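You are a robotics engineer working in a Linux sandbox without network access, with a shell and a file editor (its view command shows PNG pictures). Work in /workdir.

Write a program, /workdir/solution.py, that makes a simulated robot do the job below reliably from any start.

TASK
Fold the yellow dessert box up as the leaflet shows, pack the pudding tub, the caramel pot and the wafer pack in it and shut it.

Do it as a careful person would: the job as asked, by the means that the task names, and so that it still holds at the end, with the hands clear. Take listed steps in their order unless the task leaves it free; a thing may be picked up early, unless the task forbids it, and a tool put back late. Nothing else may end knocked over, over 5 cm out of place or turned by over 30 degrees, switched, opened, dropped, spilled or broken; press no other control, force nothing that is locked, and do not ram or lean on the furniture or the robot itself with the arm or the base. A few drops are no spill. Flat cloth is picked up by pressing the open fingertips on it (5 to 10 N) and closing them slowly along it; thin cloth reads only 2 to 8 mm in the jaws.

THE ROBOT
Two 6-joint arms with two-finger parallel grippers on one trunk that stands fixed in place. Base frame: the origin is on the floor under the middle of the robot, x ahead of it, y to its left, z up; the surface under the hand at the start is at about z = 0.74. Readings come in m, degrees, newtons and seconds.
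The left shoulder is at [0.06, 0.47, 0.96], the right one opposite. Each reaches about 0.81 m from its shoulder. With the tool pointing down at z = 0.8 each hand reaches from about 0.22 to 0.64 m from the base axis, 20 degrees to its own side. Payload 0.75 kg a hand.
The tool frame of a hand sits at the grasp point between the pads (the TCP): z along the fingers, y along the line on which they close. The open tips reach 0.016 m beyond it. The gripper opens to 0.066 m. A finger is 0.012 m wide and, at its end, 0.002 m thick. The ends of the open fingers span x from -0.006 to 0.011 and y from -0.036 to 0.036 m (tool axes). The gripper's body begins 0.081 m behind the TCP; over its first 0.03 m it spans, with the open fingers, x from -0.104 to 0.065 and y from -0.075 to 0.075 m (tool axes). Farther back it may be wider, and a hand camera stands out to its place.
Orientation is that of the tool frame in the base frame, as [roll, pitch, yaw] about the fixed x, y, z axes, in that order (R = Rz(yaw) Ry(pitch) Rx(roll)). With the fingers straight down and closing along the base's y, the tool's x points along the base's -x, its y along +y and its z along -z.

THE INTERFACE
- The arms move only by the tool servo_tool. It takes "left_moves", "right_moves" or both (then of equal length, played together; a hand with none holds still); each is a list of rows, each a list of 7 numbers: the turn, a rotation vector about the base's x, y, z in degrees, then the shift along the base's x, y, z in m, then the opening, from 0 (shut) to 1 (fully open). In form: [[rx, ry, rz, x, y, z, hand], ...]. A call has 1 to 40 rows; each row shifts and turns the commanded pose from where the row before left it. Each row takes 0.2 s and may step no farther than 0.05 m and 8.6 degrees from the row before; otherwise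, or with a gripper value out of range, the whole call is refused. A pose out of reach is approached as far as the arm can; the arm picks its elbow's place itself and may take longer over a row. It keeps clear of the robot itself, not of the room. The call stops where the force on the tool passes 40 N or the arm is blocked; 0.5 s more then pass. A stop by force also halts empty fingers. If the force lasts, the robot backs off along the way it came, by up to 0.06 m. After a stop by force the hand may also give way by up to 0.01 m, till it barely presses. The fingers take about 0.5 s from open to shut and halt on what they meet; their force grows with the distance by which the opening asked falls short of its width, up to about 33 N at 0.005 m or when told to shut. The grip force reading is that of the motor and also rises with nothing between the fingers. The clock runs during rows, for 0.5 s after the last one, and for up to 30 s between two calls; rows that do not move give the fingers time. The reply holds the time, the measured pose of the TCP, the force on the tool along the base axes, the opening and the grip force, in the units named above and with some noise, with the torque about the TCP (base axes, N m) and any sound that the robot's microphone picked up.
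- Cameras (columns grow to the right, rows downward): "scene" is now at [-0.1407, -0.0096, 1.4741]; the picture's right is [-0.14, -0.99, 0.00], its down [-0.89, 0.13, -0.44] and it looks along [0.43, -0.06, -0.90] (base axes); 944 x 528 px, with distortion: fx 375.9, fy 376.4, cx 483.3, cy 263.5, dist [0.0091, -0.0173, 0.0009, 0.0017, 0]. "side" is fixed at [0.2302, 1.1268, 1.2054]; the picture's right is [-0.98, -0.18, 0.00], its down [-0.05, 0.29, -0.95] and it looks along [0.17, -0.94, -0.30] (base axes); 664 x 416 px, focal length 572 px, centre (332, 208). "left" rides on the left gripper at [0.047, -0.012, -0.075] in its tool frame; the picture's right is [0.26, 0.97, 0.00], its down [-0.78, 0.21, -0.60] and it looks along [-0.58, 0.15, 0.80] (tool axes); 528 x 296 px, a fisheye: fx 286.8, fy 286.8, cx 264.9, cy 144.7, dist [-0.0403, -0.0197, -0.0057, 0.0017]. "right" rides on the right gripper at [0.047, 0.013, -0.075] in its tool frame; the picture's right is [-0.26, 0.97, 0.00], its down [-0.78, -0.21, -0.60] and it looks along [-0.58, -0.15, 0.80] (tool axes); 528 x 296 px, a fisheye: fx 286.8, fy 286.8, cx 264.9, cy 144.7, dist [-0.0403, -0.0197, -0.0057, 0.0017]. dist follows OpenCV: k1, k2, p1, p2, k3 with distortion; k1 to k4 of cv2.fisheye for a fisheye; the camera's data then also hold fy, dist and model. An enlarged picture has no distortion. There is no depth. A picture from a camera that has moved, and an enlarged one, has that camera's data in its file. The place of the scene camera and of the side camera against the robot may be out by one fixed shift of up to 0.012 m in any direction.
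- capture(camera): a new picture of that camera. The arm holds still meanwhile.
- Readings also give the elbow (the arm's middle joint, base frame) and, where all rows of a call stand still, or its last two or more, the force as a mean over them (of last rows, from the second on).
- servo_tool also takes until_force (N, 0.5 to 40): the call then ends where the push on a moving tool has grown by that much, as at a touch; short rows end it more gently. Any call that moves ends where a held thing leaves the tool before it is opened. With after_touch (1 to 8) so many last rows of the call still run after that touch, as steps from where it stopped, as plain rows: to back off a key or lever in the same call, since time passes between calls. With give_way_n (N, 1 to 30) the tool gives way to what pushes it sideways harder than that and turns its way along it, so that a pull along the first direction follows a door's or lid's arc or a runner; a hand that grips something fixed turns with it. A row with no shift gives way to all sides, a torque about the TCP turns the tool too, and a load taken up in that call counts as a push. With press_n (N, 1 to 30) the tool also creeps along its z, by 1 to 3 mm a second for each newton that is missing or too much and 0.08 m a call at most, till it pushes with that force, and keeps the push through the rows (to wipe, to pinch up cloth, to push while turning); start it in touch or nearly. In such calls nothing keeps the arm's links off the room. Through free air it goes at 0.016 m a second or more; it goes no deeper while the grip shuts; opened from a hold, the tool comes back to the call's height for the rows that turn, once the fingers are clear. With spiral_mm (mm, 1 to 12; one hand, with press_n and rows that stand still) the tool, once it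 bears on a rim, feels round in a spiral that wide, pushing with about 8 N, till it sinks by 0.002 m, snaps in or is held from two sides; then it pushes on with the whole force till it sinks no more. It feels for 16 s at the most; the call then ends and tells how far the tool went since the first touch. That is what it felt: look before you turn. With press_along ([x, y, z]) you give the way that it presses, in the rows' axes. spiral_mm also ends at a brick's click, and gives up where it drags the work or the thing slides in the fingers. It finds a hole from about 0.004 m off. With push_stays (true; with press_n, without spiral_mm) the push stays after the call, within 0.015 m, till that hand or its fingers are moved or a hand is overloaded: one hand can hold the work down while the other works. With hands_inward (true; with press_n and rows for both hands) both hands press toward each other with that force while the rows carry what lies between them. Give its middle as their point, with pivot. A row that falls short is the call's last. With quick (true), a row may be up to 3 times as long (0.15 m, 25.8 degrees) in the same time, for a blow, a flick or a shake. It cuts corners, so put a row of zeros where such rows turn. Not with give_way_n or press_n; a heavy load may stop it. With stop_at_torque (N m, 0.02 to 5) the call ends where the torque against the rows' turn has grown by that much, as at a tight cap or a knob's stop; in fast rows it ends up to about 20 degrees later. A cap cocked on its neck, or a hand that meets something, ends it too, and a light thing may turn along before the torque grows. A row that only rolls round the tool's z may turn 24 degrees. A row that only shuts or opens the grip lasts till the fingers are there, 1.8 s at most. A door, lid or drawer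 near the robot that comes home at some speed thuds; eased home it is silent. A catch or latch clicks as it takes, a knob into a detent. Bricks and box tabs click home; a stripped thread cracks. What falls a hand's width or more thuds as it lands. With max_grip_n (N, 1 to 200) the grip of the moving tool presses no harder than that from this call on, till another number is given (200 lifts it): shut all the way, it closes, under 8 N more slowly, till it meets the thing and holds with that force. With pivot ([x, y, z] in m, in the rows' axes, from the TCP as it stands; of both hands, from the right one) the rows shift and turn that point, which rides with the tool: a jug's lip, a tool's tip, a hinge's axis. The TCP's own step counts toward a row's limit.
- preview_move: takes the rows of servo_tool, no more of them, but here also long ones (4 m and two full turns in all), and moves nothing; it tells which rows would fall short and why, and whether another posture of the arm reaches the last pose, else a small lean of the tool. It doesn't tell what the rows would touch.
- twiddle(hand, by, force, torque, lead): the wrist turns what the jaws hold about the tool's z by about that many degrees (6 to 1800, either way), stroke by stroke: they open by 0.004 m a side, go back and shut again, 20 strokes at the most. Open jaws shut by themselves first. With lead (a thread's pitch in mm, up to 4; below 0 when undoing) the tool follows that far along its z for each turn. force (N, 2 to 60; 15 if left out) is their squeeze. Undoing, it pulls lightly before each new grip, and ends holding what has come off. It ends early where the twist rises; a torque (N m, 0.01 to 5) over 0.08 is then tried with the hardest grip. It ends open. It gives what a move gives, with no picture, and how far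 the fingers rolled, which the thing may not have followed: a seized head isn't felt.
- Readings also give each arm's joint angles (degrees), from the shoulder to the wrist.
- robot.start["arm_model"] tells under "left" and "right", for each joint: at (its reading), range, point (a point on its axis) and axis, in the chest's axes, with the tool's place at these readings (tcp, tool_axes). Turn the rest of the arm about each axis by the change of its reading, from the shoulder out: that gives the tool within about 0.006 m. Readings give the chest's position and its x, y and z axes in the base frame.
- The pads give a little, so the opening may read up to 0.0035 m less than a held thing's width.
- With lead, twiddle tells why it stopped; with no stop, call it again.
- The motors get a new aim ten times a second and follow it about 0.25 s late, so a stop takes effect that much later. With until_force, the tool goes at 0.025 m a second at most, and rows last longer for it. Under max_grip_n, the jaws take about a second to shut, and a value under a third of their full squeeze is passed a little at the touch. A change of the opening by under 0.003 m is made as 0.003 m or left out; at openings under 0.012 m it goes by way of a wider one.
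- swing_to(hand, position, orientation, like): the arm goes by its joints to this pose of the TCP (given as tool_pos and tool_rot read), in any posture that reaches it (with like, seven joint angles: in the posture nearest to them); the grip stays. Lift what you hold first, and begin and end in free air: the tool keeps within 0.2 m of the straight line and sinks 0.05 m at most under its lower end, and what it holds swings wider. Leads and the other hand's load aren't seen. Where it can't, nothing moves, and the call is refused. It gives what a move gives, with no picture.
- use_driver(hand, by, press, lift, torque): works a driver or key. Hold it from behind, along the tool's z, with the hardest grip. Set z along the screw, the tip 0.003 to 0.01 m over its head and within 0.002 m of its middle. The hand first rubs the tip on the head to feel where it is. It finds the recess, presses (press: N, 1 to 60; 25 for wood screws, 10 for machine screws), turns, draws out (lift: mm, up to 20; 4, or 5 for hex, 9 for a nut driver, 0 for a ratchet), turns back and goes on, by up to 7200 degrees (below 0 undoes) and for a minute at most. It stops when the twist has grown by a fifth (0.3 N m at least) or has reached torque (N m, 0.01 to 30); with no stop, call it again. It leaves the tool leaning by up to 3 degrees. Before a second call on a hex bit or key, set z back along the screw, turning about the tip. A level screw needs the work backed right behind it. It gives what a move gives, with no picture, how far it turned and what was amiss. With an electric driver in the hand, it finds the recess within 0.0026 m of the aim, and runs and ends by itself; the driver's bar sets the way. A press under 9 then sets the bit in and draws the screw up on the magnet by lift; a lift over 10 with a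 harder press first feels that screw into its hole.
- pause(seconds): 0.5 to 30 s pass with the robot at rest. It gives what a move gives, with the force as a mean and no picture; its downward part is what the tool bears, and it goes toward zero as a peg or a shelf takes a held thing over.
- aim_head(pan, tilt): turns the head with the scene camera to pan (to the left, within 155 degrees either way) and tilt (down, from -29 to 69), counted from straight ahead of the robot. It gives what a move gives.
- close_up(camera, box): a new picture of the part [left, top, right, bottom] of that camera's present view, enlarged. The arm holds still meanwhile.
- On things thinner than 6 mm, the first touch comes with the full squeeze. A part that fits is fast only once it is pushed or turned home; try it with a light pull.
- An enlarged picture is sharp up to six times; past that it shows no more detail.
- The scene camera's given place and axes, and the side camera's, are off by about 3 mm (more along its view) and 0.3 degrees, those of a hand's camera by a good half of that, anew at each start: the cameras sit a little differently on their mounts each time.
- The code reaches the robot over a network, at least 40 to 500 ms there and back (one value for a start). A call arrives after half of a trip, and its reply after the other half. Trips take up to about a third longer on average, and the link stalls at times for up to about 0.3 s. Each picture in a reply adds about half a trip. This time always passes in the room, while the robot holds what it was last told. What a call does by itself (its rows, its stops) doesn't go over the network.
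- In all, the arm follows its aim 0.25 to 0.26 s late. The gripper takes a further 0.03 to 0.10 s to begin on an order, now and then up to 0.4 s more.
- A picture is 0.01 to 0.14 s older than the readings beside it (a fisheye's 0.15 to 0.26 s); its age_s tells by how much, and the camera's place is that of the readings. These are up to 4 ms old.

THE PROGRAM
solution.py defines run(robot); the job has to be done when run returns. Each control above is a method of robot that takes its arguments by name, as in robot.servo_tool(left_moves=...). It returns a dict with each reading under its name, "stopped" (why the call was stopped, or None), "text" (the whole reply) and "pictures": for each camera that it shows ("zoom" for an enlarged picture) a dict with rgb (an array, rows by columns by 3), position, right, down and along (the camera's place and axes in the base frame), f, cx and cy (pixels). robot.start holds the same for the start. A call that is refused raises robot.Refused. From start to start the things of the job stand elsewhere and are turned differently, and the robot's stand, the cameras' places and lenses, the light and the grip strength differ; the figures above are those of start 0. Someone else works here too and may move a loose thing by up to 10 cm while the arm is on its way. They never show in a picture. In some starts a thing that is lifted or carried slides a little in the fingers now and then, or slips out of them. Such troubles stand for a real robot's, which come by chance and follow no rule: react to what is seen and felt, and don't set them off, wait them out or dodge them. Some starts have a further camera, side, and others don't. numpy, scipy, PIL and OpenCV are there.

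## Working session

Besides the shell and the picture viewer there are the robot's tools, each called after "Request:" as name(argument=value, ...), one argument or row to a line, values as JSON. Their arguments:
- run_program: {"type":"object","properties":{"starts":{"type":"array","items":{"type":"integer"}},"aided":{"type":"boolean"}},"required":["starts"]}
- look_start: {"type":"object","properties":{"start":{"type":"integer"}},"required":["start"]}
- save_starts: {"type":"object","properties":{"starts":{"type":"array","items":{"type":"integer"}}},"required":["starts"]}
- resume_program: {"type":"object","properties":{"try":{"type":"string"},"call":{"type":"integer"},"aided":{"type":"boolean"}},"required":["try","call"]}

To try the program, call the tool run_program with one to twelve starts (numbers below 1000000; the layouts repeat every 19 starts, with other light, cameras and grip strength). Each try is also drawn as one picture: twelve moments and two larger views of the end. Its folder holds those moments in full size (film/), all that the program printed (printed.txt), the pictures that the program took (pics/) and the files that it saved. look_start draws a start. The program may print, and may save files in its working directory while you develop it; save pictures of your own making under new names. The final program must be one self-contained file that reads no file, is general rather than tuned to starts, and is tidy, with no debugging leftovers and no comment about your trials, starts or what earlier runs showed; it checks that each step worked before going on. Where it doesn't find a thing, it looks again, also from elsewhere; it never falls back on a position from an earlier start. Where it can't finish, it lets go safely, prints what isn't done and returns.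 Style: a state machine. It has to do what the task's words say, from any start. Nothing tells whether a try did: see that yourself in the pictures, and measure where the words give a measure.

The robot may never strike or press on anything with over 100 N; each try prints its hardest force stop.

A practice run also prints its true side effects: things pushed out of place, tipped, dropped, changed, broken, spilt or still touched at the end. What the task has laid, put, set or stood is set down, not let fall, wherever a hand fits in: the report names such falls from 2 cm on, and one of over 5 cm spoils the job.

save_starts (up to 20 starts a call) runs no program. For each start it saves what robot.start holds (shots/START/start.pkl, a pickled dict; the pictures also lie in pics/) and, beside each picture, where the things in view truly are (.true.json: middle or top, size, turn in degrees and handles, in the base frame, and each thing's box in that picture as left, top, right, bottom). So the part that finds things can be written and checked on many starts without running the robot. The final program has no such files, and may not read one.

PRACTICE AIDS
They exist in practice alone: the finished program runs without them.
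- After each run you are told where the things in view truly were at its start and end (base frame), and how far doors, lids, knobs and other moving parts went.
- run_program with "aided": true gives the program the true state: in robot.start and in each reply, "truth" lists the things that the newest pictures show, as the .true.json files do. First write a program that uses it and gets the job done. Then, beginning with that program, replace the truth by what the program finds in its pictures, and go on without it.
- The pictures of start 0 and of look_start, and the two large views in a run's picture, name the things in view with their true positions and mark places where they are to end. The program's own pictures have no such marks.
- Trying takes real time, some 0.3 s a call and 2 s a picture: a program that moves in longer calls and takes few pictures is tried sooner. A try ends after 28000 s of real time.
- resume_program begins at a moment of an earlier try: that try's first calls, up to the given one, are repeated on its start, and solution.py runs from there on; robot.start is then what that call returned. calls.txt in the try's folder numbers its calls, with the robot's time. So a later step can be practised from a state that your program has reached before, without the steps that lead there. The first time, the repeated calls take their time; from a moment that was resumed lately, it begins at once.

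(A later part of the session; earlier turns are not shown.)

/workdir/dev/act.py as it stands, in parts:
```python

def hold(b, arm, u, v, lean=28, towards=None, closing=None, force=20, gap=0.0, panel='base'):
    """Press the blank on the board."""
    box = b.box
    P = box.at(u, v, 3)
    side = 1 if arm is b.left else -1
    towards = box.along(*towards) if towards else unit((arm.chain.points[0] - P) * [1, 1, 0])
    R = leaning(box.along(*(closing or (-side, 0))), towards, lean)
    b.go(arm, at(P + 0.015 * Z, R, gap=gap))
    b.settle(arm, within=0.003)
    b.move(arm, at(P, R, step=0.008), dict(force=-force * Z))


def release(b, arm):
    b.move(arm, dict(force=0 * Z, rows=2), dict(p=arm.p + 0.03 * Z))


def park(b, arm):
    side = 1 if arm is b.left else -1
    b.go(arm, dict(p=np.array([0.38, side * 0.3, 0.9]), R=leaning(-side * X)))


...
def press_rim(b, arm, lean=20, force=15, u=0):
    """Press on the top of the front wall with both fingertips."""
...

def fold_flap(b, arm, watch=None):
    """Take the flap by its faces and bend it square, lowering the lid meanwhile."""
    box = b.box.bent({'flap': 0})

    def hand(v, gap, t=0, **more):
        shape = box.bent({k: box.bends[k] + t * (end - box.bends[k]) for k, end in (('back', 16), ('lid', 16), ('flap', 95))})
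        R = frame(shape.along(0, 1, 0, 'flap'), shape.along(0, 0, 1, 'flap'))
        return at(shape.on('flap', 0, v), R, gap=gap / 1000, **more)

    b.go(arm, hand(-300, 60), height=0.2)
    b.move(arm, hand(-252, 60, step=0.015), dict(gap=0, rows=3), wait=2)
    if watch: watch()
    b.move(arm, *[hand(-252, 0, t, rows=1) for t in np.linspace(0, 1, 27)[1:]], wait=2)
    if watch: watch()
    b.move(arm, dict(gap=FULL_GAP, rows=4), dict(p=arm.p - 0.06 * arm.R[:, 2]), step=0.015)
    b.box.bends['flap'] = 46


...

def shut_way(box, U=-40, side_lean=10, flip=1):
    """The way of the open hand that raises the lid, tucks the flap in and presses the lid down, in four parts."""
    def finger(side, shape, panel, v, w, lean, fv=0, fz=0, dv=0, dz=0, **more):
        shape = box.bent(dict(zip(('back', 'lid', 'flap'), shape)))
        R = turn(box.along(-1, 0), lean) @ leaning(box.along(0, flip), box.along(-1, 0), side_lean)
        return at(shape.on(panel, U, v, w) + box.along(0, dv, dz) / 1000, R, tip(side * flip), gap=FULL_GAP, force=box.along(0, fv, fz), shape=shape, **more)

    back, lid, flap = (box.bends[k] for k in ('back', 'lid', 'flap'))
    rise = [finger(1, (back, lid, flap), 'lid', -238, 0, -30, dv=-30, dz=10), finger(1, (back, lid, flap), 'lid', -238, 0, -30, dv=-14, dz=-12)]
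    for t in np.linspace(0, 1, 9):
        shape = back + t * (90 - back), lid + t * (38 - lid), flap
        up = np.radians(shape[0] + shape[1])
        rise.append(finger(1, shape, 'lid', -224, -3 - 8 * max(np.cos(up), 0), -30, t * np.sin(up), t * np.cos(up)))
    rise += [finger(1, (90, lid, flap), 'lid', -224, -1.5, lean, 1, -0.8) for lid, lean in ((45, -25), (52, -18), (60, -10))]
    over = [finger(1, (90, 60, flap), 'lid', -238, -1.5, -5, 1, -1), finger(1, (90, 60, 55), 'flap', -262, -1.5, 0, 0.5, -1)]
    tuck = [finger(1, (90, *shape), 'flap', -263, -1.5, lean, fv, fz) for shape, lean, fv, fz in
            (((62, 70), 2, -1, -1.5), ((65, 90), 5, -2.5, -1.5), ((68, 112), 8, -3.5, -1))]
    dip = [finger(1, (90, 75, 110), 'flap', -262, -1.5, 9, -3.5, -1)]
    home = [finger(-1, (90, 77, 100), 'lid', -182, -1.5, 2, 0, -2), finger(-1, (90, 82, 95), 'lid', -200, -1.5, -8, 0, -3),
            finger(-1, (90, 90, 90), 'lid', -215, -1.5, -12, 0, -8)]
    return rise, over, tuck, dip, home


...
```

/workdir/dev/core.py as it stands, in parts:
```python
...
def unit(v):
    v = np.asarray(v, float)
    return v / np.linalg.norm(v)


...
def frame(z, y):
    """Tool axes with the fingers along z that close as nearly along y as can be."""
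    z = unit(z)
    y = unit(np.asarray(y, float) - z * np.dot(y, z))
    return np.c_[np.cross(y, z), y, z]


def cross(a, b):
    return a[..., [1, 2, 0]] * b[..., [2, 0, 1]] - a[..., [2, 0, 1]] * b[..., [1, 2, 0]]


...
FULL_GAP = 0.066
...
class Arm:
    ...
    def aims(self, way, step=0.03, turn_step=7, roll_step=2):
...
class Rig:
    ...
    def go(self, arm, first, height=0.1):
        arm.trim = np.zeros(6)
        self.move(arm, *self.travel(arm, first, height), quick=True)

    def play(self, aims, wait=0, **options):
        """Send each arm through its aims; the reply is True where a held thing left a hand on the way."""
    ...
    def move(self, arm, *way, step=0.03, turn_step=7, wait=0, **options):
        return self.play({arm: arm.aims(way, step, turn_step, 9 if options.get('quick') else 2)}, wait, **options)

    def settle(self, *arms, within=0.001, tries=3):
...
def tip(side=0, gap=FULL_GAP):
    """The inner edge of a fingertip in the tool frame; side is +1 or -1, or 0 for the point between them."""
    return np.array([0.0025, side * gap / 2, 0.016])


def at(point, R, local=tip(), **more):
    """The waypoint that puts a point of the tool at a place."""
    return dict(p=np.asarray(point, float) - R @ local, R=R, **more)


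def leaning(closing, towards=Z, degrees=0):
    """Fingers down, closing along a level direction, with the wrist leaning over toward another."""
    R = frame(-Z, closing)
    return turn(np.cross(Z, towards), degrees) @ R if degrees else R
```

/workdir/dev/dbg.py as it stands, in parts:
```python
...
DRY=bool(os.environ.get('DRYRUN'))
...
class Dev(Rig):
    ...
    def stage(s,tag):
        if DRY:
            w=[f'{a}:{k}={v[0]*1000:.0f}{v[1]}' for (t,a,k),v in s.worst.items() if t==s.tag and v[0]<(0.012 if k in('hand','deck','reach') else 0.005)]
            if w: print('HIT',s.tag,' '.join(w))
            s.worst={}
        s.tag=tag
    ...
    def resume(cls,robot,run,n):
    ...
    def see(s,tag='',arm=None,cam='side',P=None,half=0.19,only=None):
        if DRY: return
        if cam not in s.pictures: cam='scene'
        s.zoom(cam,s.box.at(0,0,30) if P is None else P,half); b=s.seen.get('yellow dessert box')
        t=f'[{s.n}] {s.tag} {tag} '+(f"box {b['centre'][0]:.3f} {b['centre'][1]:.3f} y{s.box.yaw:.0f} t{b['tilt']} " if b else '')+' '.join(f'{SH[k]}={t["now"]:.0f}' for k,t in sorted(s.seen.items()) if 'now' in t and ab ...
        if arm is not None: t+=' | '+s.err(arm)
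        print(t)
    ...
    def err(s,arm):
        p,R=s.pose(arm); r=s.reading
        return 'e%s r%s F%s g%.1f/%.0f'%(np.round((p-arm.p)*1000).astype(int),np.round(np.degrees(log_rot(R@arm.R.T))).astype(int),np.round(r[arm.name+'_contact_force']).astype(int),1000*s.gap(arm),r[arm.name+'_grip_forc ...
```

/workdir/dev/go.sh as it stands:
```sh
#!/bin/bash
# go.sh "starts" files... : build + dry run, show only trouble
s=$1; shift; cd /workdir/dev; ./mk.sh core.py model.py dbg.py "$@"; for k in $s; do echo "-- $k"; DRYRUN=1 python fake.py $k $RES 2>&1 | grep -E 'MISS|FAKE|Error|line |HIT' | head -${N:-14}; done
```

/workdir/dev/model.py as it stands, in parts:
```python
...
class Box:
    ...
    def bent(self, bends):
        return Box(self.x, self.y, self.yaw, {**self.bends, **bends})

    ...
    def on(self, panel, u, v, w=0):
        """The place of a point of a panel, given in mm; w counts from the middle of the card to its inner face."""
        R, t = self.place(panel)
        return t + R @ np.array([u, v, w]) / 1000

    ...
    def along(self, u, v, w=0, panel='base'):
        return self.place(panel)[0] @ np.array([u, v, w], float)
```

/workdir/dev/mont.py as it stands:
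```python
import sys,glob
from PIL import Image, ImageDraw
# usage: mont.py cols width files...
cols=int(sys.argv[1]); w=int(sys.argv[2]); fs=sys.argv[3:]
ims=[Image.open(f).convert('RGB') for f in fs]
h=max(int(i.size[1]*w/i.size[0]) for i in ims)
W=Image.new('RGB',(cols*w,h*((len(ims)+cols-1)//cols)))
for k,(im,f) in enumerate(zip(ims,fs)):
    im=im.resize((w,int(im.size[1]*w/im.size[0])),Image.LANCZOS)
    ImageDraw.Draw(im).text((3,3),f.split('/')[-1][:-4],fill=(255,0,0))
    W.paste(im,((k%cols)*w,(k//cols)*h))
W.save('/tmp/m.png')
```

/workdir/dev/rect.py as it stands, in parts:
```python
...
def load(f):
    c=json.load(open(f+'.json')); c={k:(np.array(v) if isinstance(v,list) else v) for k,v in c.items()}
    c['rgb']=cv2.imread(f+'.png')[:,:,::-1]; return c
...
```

View /tmp/m.png

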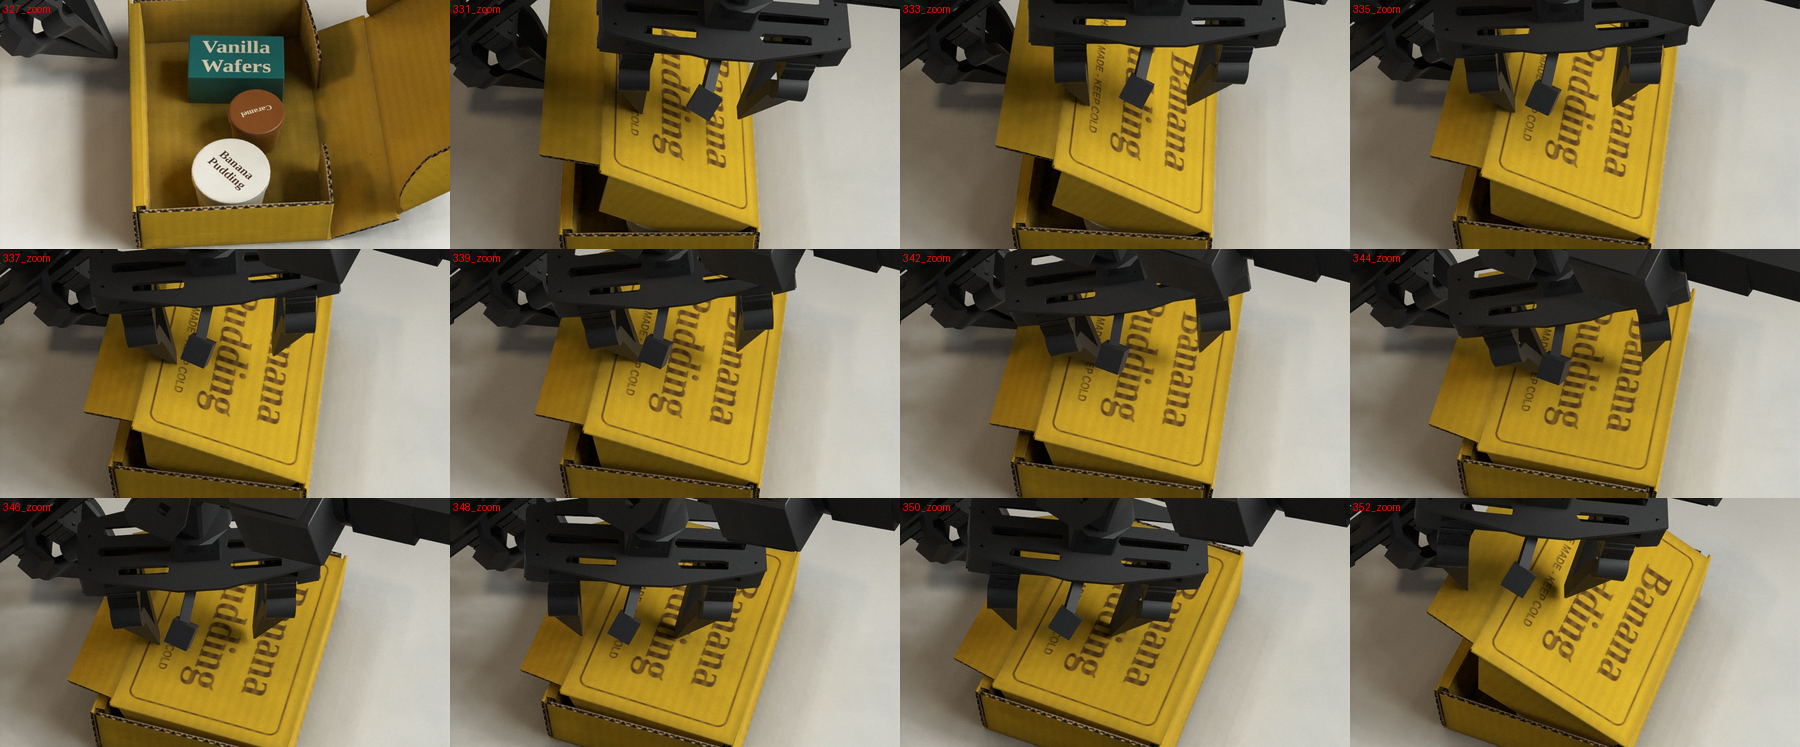

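```bash
cd /workdir/dev
python - <<'EOF'
s=open('act.py').read()
s=s[:s.index('def shut_way')]
s=s.replace("def fold_flap(b, arm, watch=None):","def fold_flap(b, arm, watch=None, top=112):").replace("('flap', 95))})","('flap', top))})").replace("b.move(arm, dict(gap=FULL_GAP, rows=4), dict(p=arm.p - 0.06 * arm.R[:, 2]), step=0.015)\n    b.box.bends['flap'] = 46","b.move(arm, dict(gap=FULL_GAP, rows=4), dict(p=arm.p - 0.05 * arm.R[:, 2]), step=0.015)\n    b.move(arm, dict(p=arm.p + 0.1 * Z))\n    b.box.bends['flap'] = 60")
s+='''def straddle(box, lid, fv=0, fz=0, **more):
    """The waypoint with one fingertip behind the back wall and the other on the lid."""
    shape = box.bent({'back': 90, 'lid': lid})
    heel, crease, up = box.at(0, -68.3, 28), shape.on('lid', 0, -114.7, -1.5), shape.along(0, -1, 0, 'lid')
    k = (crease - heel) @ up
    toe = crease + up * (np.sqrt(k * k + FULL_GAP ** 2 - (crease - heel) @ (crease - heel)) - k)
    return at(heel, frame(np.cross(toe - heel, box.along(1, 0)), toe - heel), tip(-1), gap=FULL_GAP, force=box.along(0, fv, fz), **more)


def raise_lid(b, arm, watch=None):
    """Push the lid up and half over, and end astride of its crease."""
    box = b.box

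    def finger(back, lid, v, w, lean, push=0, shift=(0, 0, 0), **more):
        shape = box.bent({'back': back, 'lid': lid})
        R = leaning(box.along(0, 1), box.along(0, -1), lean)
        return at(shape.on('lid', 0, v, w) + box.along(*shift) / 1000, R, tip(1), gap=FULL_GAP, force=push * shape.along(0, 0, 1, 'lid'), **more)

    back, lid = box.bends['back'], box.bends['lid']
    b.go(arm, finger(back, lid, -238, 0, 35, shift=(0, -45, 50)), height=0.2)
    way = [finger(back, lid, -238, 0, 35, shift=(0, -35, 10)), finger(back, lid, -238, 0, 35, shift=(0, -16, -12))]
    for t in np.linspace(0, 1, 9):
        shape = back + t * (90 - back), lid + t * (28 - lid)
        way.append(finger(*shape, -224 + 30 * t * t, -3 - 8 * max(np.cos(np.radians(sum(shape))), 0), 35 + 8 * t, t))
    b.move(arm, *way, finger(90, 28, -164, -3, 45, 1), step=0.012)
    if watch: watch()
    b.move(arm, finger(90, 42, -164, -2, 46, 1.5), straddle(box, 56, 1.1, -1.6), step=0.008, wait=1)
    b.box.bends.update(back=90, lid=56)


def tuck(b, arm, holder, watch=None):
    """Bend the flap under with both fingertips, and lower it behind the front wall."""
    box = b.box
    lid, flap = box.bends['lid'], box.bends['flap']

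    def finger(lid, flap, w=-1.5, push=0, lean=32, **more):
        shape = box.bent({'lid': lid, 'flap': flap})
        P = shape.on('flap', 0, -264, w)
        force = push * unit(shape.on('lid', 0, -114.7) - P) - 0.15 * push * Z
        return at(P, leaning(box.along(-1, 0), box.along(0, 1), lean), tip() - [0.005, 0, 0], gap=0.05, force=force, **more)

    b.go(arm, finger(lid, flap, -25), height=0.1)
    b.settle(arm, holder, within=0.0015)
    if watch: watch()
    b.move(arm, finger(lid, flap, step=0.008), wait=1)
    if watch: watch()
    for l, f, push in (58, flap + 8, 1.5), (60, flap + 22, 2.5), (61, 98, 3), (63, 113, 3.3), (70, 113, 3.3), (75.5, 111, 3.2):
        b.play({arm: arm.aims([finger(l, f, push=push, rows=4)]), holder: holder.aims([straddle(box, l - 3, 0.95 * push, 0, rows=4)])}, wait=1)
        b.settle(arm, holder, within=0.002, tries=2)
        if watch: watch()
    b.move(holder, straddle(box, 76, 4, -4, rows=3))
    if watch: watch()
    arm.trim, holder.trim = np.zeros(6), np.zeros(6)
    b.play({arm: arm.aims([dict(p=arm.p + box.along(0, 0.025, 0.004), force=0 * Z, rows=5)]), holder: holder.aims([straddle(box, 78, 0.5, -5, rows=5)])}, wait=1)
    if watch: watch()
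    b.move(holder, straddle(box, 88, 0, -7, rows=5), wait=2)
    if watch: watch()
'''
open('act.py','w').write(s)
EOF
cat > e30.py <<'EOF'
def run(robot):
    b=Dev.resume(robot,'050_start3',263); A=b.right; H=b.left; b.held=''
    def w():
        b.see('',A,cam='scene',half=.16,P=b.box.at(0,0,60),only='B L Fl')
        if not DRY: print('      L',b.err(H))
    b.stage('rim'); press_rim(b,H,lean=25)
    b.stage('flap'); fold_flap(b,A); w()
    b.stage('raise'); raise_lid(b,A,watch=w); w()
    b.stage('free'); release(b,H); b.move(H,dict(p=H.p+0.03*Y)); w()
    b.stage('tuck'); tuck(b,H,A,watch=w)
    b.stage('home'); box=b.box; b.move(H,dict(p=H.p+0.03*Z)); hold(b,H,0,48,lean=25,towards=(0,1),gap=0.05,force=15,height=51); w()
    b.move(A,dict(force=0*Z,rows=2),dict(p=A.p-0.05*A.R[:,2])); w(); release(b,H); w(); park(b,A); park(b,H); w(); b.see()
    b.stage('')
EOF
sed -i "s/gap=0.0, panel='base'):/gap=0.0, height=3):/; s/    P = box.at(u, v, 3)$/    P = box.at(u, v, height)/" act.py; RES="050_start3 263" ./go.sh 3 act.py e30.py
```

```text
-- 3
MISS right 0.0262 [ 55.  55.  32. -43. 126.  33.]
FAKE: reach right 0.0034 [ 54.  52.  37. -46. 126.  35.]
HIT flap r:reach=-8@13,-152,227/33 r:lim=0@13,-152,202/37 r:flap=2@16,-201,115/45
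MISS right 0.0262 [ 55.  55.  32. -43. 126.  33.]
HIT raise r:reach=-8@13,-152,227/33 r:lim=0@13,-152,227/33 r:flap=0@6,-59,63/-29 r:lid=1@7,-67,72/-23
HIT free l:flap=2@-4,67,66/120
HIT home l:flap=1@-3,56,64/121
```

```bash
cd /workdir/dev; python - <<'EOF'
s=open('act.py').read()
s=s.replace("b.move(arm, dict(p=arm.p + 0.1 * Z))\n    b.box.bends['flap'] = 60","b.move(arm, dict(p=box.at(0, -230, 190), R=leaning(box.along(0, 1))))\n    b.box.bends['flap'] = 60").replace("shift=(0, -45, 50)), height=0.2)","shift=(0, -55, 70)), height=0.18)")
open('act.py','w').write(s)
EOF
RES="050_start3 263" ./go.sh 3 act.py e30.py
```

```text
-- 3
HIT flap r:reach=9@13,-152,127/45 r:flap=2@16,-201,115/45
HIT raise r:flap=0@6,-59,63/-29 r:lid=1@7,-67,72/-23
HIT free l:flap=2@-4,67,66/120
HIT home l:flap=1@-3,56,64/121
```

```bash
cd /workdir/dev; python - <<'EOF'
s=open('act.py').read()
s=s.replace("b.move(arm, finger(90, 42, -164, -2, 46, 1.5), straddle(box, 56, 1.1, -1.6), step=0.008, wait=1)\n    b.box.bends.update(back=90, lid=56)","b.move(arm, straddle(box, 48, 1.3, -1.4), step=0.006, wait=1)\n    b.box.bends.update(back=90, lid=48)")
s=s.replace("finger(90, 28, -164, -3, 45, 1)","finger(90, 28, -160, -3, 48, 1)")
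s=s.replace("(58, flap + 8, 1.5), (60, flap + 22, 2.5), (61, 98, 3), (63, 113, 3.3)","(52, flap + 8, 1.5), (56, flap + 22, 2.5), (59, 98, 3), (63, 113, 3.3)")
open('act.py','w').write(s)
s=open('e30.py').read()
s=s.replace("press_rim(b,H,lean=25)","press_rim(b,H,lean=35,force=10)").replace("release(b,H); b.move(H,dict(p=H.p+0.03*Y)); w()","b.move(H,dict(force=0*Z,rows=2),dict(p=H.p+0.04*Y+0.025*Z)); w()").replace("b.stage('home');","b.box.bends.update(lid=90,flap=90); b.stage('home');")
open('e30.py','w').write(s)
EOF
RES="050_start3 263" ./go.sh 3 act.py e30.py
```

```text
-- 3
HIT flap r:reach=9@13,-152,127/45 r:flap=2@16,-201,115/45
HIT raise r:flap=1@6,-63,64/-40 r:lid=0@7,-65,66/-38
HIT tuck r:lid=1@5,-44,55/23
```

Request:
resume_program(
  try="050_start3",
  call=263,
  aided=true,
)

```text
start 3: the program ran to its end; ended at 600 s after 69 calls; force stops 0; side effects: none; picture: runs/051_start3/film.png
truly, at the start (base frame, m): yellow dessert box middle [0.445, -0.038, 0.757], turned -179.0 degrees; pudding tub middle [0.307, 0.147, 0.772], turned -135.0 degrees; yellow dessert box inside top [0.445, -0.04, 0.759], turned -179.0 degrees; caramel pot middle [0.568, 0.239, 0.772], turned 138.0 degrees; wafer pack middle [0.409, 0.225, 0.772], turned 167.0 degrees; yellow dessert box right side middle [0.329, -0.039, 0.757], turned to 0.0 degrees (shut 90.0, open 0.0); yellow dessert box right back ear middle [0.33, -0.13, 0.757], turned to 0.0 degrees (shut 90.0, open 0.0); yellow dessert box back wall middle [0.446, -0.129, 0.757], turned to -0.0 degrees (shut 90.0, open 0.0); yellow dessert box right front ear middle [0.328, 0.053, 0.757], turned to -0.0 degrees (shut 90.0, open 0.0); white prep board middle [0.445, -0.04, 0.748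], turned -89.0 degrees; yellow dessert box right lid wing middle [0.342, -0.218, 0.757], turned to 0.0 degrees (shut 90.0, open 0.0); yellow dessert box front wall middle [0.444, 0.053, 0.757], turned to -0.0 degrees (shut 90.0, open 0.0); yellow dessert box wall top middle [0.444, 0.08, 0.757], turned to -0.0 degrees (shut 90.0, open 0.0); yellow dessert box lid middle [0.447, -0.214, 0.757], turned to 0.0 degrees (shut 90.0, open 0.0); yellow dessert box inner wall middle [0.443, 0.107, 0.757], turned to 0.0 degrees (shut 90.0, open 0.0); yellow dessert box left side middle [0.561, -0.037, 0.757], turned to 0.0 degrees (shut 90.0, open 0.0)
truly, at the end (base frame, m): yellow dessert box middle [0.386, -0.004, 0.757], turned -176.0 degrees; pudding tub middle [0.332, -0.006, 0.775], turned -135.0 degrees; yellow dessert box inside top [0.386, -0.006, 0.759], turned -176.0 degrees; caramel pot middle [0.383, -0.026, 0.775], turned 109.0 degrees; wafer pack middle [0.434, -0.01, 0.775], turned -91.0 degrees; yellow dessert box back wall middle [0.39, -0.072, 0.782], turned to 87.1 degrees (shut 90.0, open 0.0); yellow dessert box wall top middle [0.381, 0.059, 0.806], turned to 84.4 degrees (shut 90.0, open 0.0); yellow dessert box right back ear middle [0.325, -0.072, 0.782], turned to 89.4 degrees (shut 90.0, open 0.0); yellow dessert box front wall middle [0.381, 0.062, 0.782], turned to 89.4 degrees (shut 90.0, open 0.0); yellow dessert box lid flap middle [0.382, 0.051, 0.793], turned to 89.5 degrees (shut 90.0, open 0.0); yellow dessert box inner wall middle [0.382, 0.055, 0.783], turned to 94.7 degrees (shut 90.0, open 0.0); yellow dessert box left back ear middle [0.454, -0.064, 0.782], turned to 89.4 degrees (shut 90.0, open 0.0); yellow dessert box lid middle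 [0.386, -0.012, 0.809], turned to 89.4 degrees (shut 90.0, open 0.0); white prep board middle [0.445, -0.04, 0.748], turned -89.0 degrees; yellow dessert box right lid wing middle [0.299, -0.014, 0.791], turned to 90.7 degrees (shut 90.0, open 0.0); yellow dessert box right side middle [0.294, -0.01, 0.782], turned to 89.8 degrees (shut 90.0, open 0.0)
truly, parts that move: yellow dessert box right side turns from 90 (shut) to 0 (open) degrees: 0 at the start, 0 to 89.8 on the way, 89.8 at the end; yellow dessert box right back ear turns from 90 (shut) to 0 (open) degrees: 0 at the start, 0 to 93.9 on the way, 89.4 at the end; yellow dessert box back wall turns from 90 (shut) to 0 (open) degrees: -0 at the start, -0 to 90.7 on the way, 87.1 at the end; yellow dessert box right front ear turns from 90 (shut) to 0 (open) degrees: -0 at the start, -0 to 90.4 on the way, 89.6 at the end; yellow dessert box right lid wing turns from 90 (shut) to 0 (open) degrees: 0 at the start, 0 to 92.3 on the way, 90.7 at the end; yellow dessert box front wall turns from 90 (shut) to 0 (open) degrees: -0 at the start, -0 to 90.3 on the way, 89.4 at the end; yellow dessert box wall top turns from 90 (shut) to 0 (open) degrees: -0 at the start, -0 to 84.4 on the way, 84.4 at the end; yellow dessert box lid turns from 90 (shut) to 0 (open) degrees: 0 at the start, 0 to 92.6 on the way, 89.4 at the end
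46 Fl=60 | e[ 4 -1 -1] r[ 0  0 -1] F[-5 -5  6] g66.0/0
      L e[-2  1  1] r[ 1 -1 -1] F[ 0 -2 15] g59.7/0
[283] free  box 0.389 -0.002 y3 t0 B=90 L=46 Fl=60 | e[ 2  0 -1] r[0 0 0] F[-6 -5  6] g66.0/0
      L e[-1  1  2] r[0 0 0] F[ 9 -6 -4] g59.7/0
[288] tuck  box 0.386 0.003 y3 t0 B=90 L=41 Fl=60 | e[-3  0  0] r[0 0 0] F[-4 -3  0] g65.8/0
      L e[-3  0  2] r[0 0 0] F[-2  1  1] g49.6/0
[290] tuck  box 0.386 0.003 y3 t0 B=90 L=42 Fl=72 | e[-3  0 -1] r[0 0 1] F[-2 -2 -1] g65.8/0
      L e[0 1 1] r[0 0 0] F[-1  2  4] g49.6/0
[294] tuck  box 0.385 0.002 y3 t0 B=88 L=52 Fl=82 | e[1 0 1] r[0 0 0] F[-6 -4  4] g65.8/0
      L e[-1  1 -1] r[0 0 0] F[ 3 -1  4] g49.6/0
[298] tuck  box 0.386 0.001 y3 t0 B=83 L=63 Fl=90 | e[1 0 0] r[0 0 0] F[ 0 -2 -5] g66.0/0
      L e[ 0 -1 -1] r[0 0 0] F[ 2  0 -1] g49.6/0
[301] tuck  box 0.387 0.000 y3 t0 B=83 L=63 Fl=108 | e[ 2 -1  0] r[0 0 0] F[-2 -7 -4] g66.0/1
      L e[ 0 -1  0] r[0 0 0] F[-6 10  4] g49.6/0
[305] tuck  box 0.386 0.002 y3 t0 B=87 L=60 Fl=129 | e[2 2 3] r[ 0  0 -1] F[-3 -6  7] g66.0/1
      L e[-1 -1  0] r[ 0  0 -1] F[-9 11  2] g49.6/0
[309] tuck  box 0.385 0.001 y3 t0 B=87 L=70 Fl=132 | e[0 1 0] r[0 0 0] F[ 1 -2  8] g66.0/1
      L e[ 0 -1 -1] r[0 0 0] F[-1  2  1] g49.6/0
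[313] tuck  box 0.385 -0.003 y3 t0 B=86 L=79 Fl=127 | e[ 1 -2 -4] r[ 0  0 -1] F[ 8  2 -3] g66.0/1
      L e[1 1 0] r[0 0 0] F[ 8 -2 -6] g49.8/1
[315] tuck  box 0.383 -0.006 y3 t0 B=88 L=79 Fl=126 | e[ 0 -4 -1] r[-1 -1  1] F[ -6 -15  12] g65.6/0
      L e[ 0  1 -1] r[0 0 0] F[ 5  2 -6] g49.6/0
[317] tuck  box 0.382 -0.005 y4 t0 B=88 L=90 Fl=89 | e[ -2  -3 -10] r[-2  0  2] F[-6 -6  5] g65.6/0
      L e[-1 -3 -2] r[0 0 0] F[ 6 -8 -5] g49.6/0
[319] tuck  box 0.386 -0.006 y4 t0 B=90 L=93 Fl=88 | e[ 2 -6 -4] r[-2 -1  2] F[-8 -9 10] g65.6/0
      L e[-2 -2 -2] r[0 0 0] F[ 8 -8 -4] g49.6/0
[324] home  box 0.386 -0.005 y4 t0 B=91 L=92 Fl=88 | e[ 2 -6 -4] r[-2 -1  2] F[-6 -7  8] g66.0/0
      L e[ 0  1 -4] r[ 1 -1 -2] F[-1 -2 14] g49.3/0
[326] home  box 0.386 -0.005 y4 t0 B=91 L=92 Fl=88 | e[ 3 -2 -3] r[-1  0  0] F[ 8  8 -4] g65.8/0
      L e[ 0  1 -4] r[ 2 -1 -2] F[-1 -3 15] g49.3/0
[328] home  box 0.386 -0.004 y4 t0 B=87 L=89 Fl=90 | e[ 2 -2 -3] r[0 0 0] F[ 7  6 -3] g65.8/0
      L e[-1 -2 -1] r[1 0 0] F[-1  1 -5] g49.6/0
[331] home  box 0.386 -0.004 y4 t0 B=87 L=89 Fl=90 | e[ 1 -3 -2] r[0 0 0] F[ 6  3 -1] g65.8/0
      L e[4 2 2] r[0 0 0] F[10 -5 -2] g49.6/0
[332] home  box 0.386 -0.004 y4 t0 B=87 F=89 I=95 BEf=89 L=89 Fl=90 BEn=89 Wn=91 Sn=90 T=84
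```

```bash
cd /workdir/dev; grep -n '~' ../runs/051_start3/printed.txt; head -8 ../runs/051_start3/printed.txt; python mont.py 4 450 $(ls ../runs/051_start3/pics/*.png | tail -18 | sed -n '1p;3p;4p;6p;8p;10p;11p;12p;13p;14p;17p;18p')
```

```text
[275] flap  box 0.390 -0.004 y3 t0 B=21 L=15 Fl=60 | e[ 1  0 -2] r[0 0 0] F[10  7  0] g65.8/0
      L e[-3  1  1] r[ 1 -1 -1] F[ 0 -3 16] g59.7/0
[279] raise  box 0.390 -0.004 y3 t0 B=84 L=40 Fl=60 | e[ 1  2 -1] r[1 0 0] F[1 1 4] g66.0/0
      L e[-2  1  1] r[ 1 -1 -1] F[-1 -2 16] g59.7/0
[281] raise  box 0.390 -0.004 y3 t0 B=90 L=46 Fl=60 | e[ 4 -1 -1] r[ 0  0 -1] F[-5 -5  6] g66.0/0
      L e[-2  1  1] r[ 1 -1 -1] F[ 0 -2 15] g59.7/0
[283] free  box 0.389 -0.002 y3 t0 B=90 L=46 Fl=60 | e[ 2  0 -1] r[0 0 0] F[-6 -5  6] g66.0/0
      L e[-1  1  2] r[0 0 0] F[ 9 -6 -4] g59.7/0
```

View /tmp/m.png

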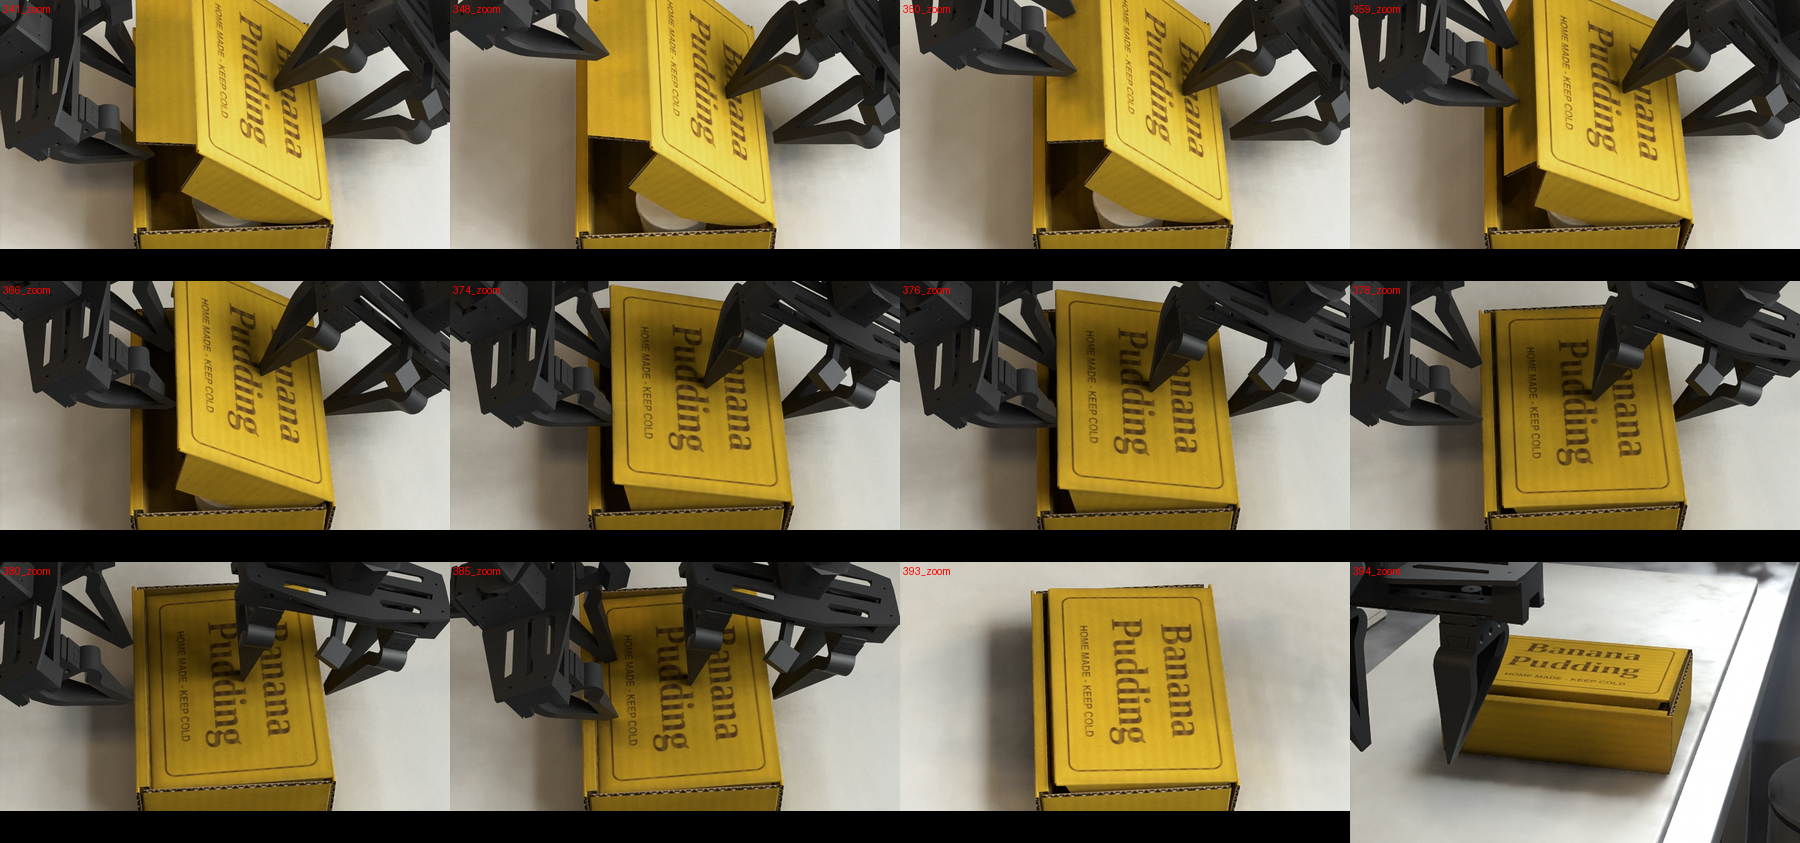

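```bash
cd /workdir/dev
ls ../shots | tr '\n' ' '; python - <<'EOF'
import json,numpy as np,pickle
for s in range(19):
    T={}
    for c in('scene','side','left','right'):
        try: T.update({t['name']:t for t in json.load(open(f'/workdir/shots/{s}/pics/000_{c}.true.json'))['things']})
        except Exception as e: pass
    st=pickle.load(open(f'/workdir/shots/{s}/start.pkl','rb'))
    f=lambda k:(' '.join(f'{v*1000:4.0f}' for v in T[k]['centre']) if k in T else '   ?    ?    ?')
    other=[k for k in T if not k.startswith('yellow') and k not in('pudding tub','caramel pot','wafer pack','white prep board')]
    print(f'{s:2d} box',f('yellow dessert box'),T['yellow dessert box']['yaw'],'| tub',f('pudding tub'),'| pot',f('caramel pot'),'| waf',f('wafer pack'),round(T['wafer pack']['yaw']%180),other,'side' in st['pictures'],st['head pan, tilt'])
EOF
python mont.py 4 480 $(for s in 1 2 4 5 6 8 9 10 11 13 14 18; do echo ../shots/$s/pics/000_scene.png; done)
```

```text
0 1 10 11 12 13 14 15 16 17 18 2 3 4 5 6 7 8 9  0 box  397  -26  757 180.0 | tub  434  217  772 | pot  306  310  772 | waf  524  146  772 106 [] True [-8.2, 64.1]
 1 box  442 -135  757 179.0 | tub  340  157  772 | pot  569  185  772 | waf  444  100  772 41 [] True [-9.2, 52.9]
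 2 box  442 -164  757 180.0 | tub  337  179  772 | pot  503   67  772 | waf  466  203  772 122 [] True [-3.9, 49.2]
 3 box  445  -38  757 -179.0 | tub  307  147  772 | pot  568  239  772 | waf  409  225  772 167 [] True [0.0, 54.6]
 4 box  437 -106  757 -179.0 | tub  381  140  772 | pot  467  185  772 | waf  543  254  772 8 [] True [23.1, 47.6]
 5 box  395 -222  757 -180.0 | tub  412  211  765 | pot  408    4  772 | waf  351   -5  772 83 [] True [6.9, 42.9]
 6 box  497  -63  757 -180.0 | tub  426  154  772 | pot  588  296  772 | waf  445  280  772 37 [] True [22.5, 51.4]
 7 box  432 -170  757 -179.0 | tub  285  152  772 | pot  552   53  772 | waf  370  185  772 39 [] True [13.4, 54.6]
 8 box  440  -95  757 -180.0 | tub  313  216  772 | pot  404  122  772 | waf  429  258  772 75 [] True [-7.4, 62.2]
 9 box  400  -78  757 180.0 | tub  280  188  772 | pot  554  210  772 | waf  472  264  772 169 [] True [12.7, 57.8]
10 box  432 -169  757 -179.0 | tub  414   85  772 | pot  585  138  772 | waf  466  186  772 133 [] True [-9.8, 43.5]
11 box  400 -128  757 -180.0 | tub  362  103  772 | pot  455  245  772 | waf  348  205  772 177 [] True [9.0, 49.2]
12 box  441 -172  757 -179.0 | tub  348  203  772 | pot  367   82  772 | waf  286  111  772 85 [] True [23.8, 49.8]
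13 box  450 -278  757 180.0 | tub  402  113  772 | pot  507   73  772 | waf  548    0  772 130 [] True [-19.7, 56.1]
14 box  387 -207  757 -178.0 | tub  462  164  772 | pot  346  167  772 | waf  324  101  772 6 [] True [15.3, 49.8]
15 box  443    5  757 -180.0 | tub  447  232  772 | pot  326  236  772 | waf  515  339  772 1 [] True [17.4, 52.2]
16 box  441 -110  757 180.0 | tub  354  209  772 | pot  569  117  772 | waf  552  214  772 165 [] True [-4.9, 59.9]
17 box  442 -246  757 179.0 | tub  315  -75  772 | pot  389  128  772 | waf  468  138  772 55 [] True [1.1, 47.4]
18 box  493 -149  757 179.0 | tub  417   75  772 | pot  411  222  772 | waf  488  105  772 97 [] True [-16.5, 57.6]
```

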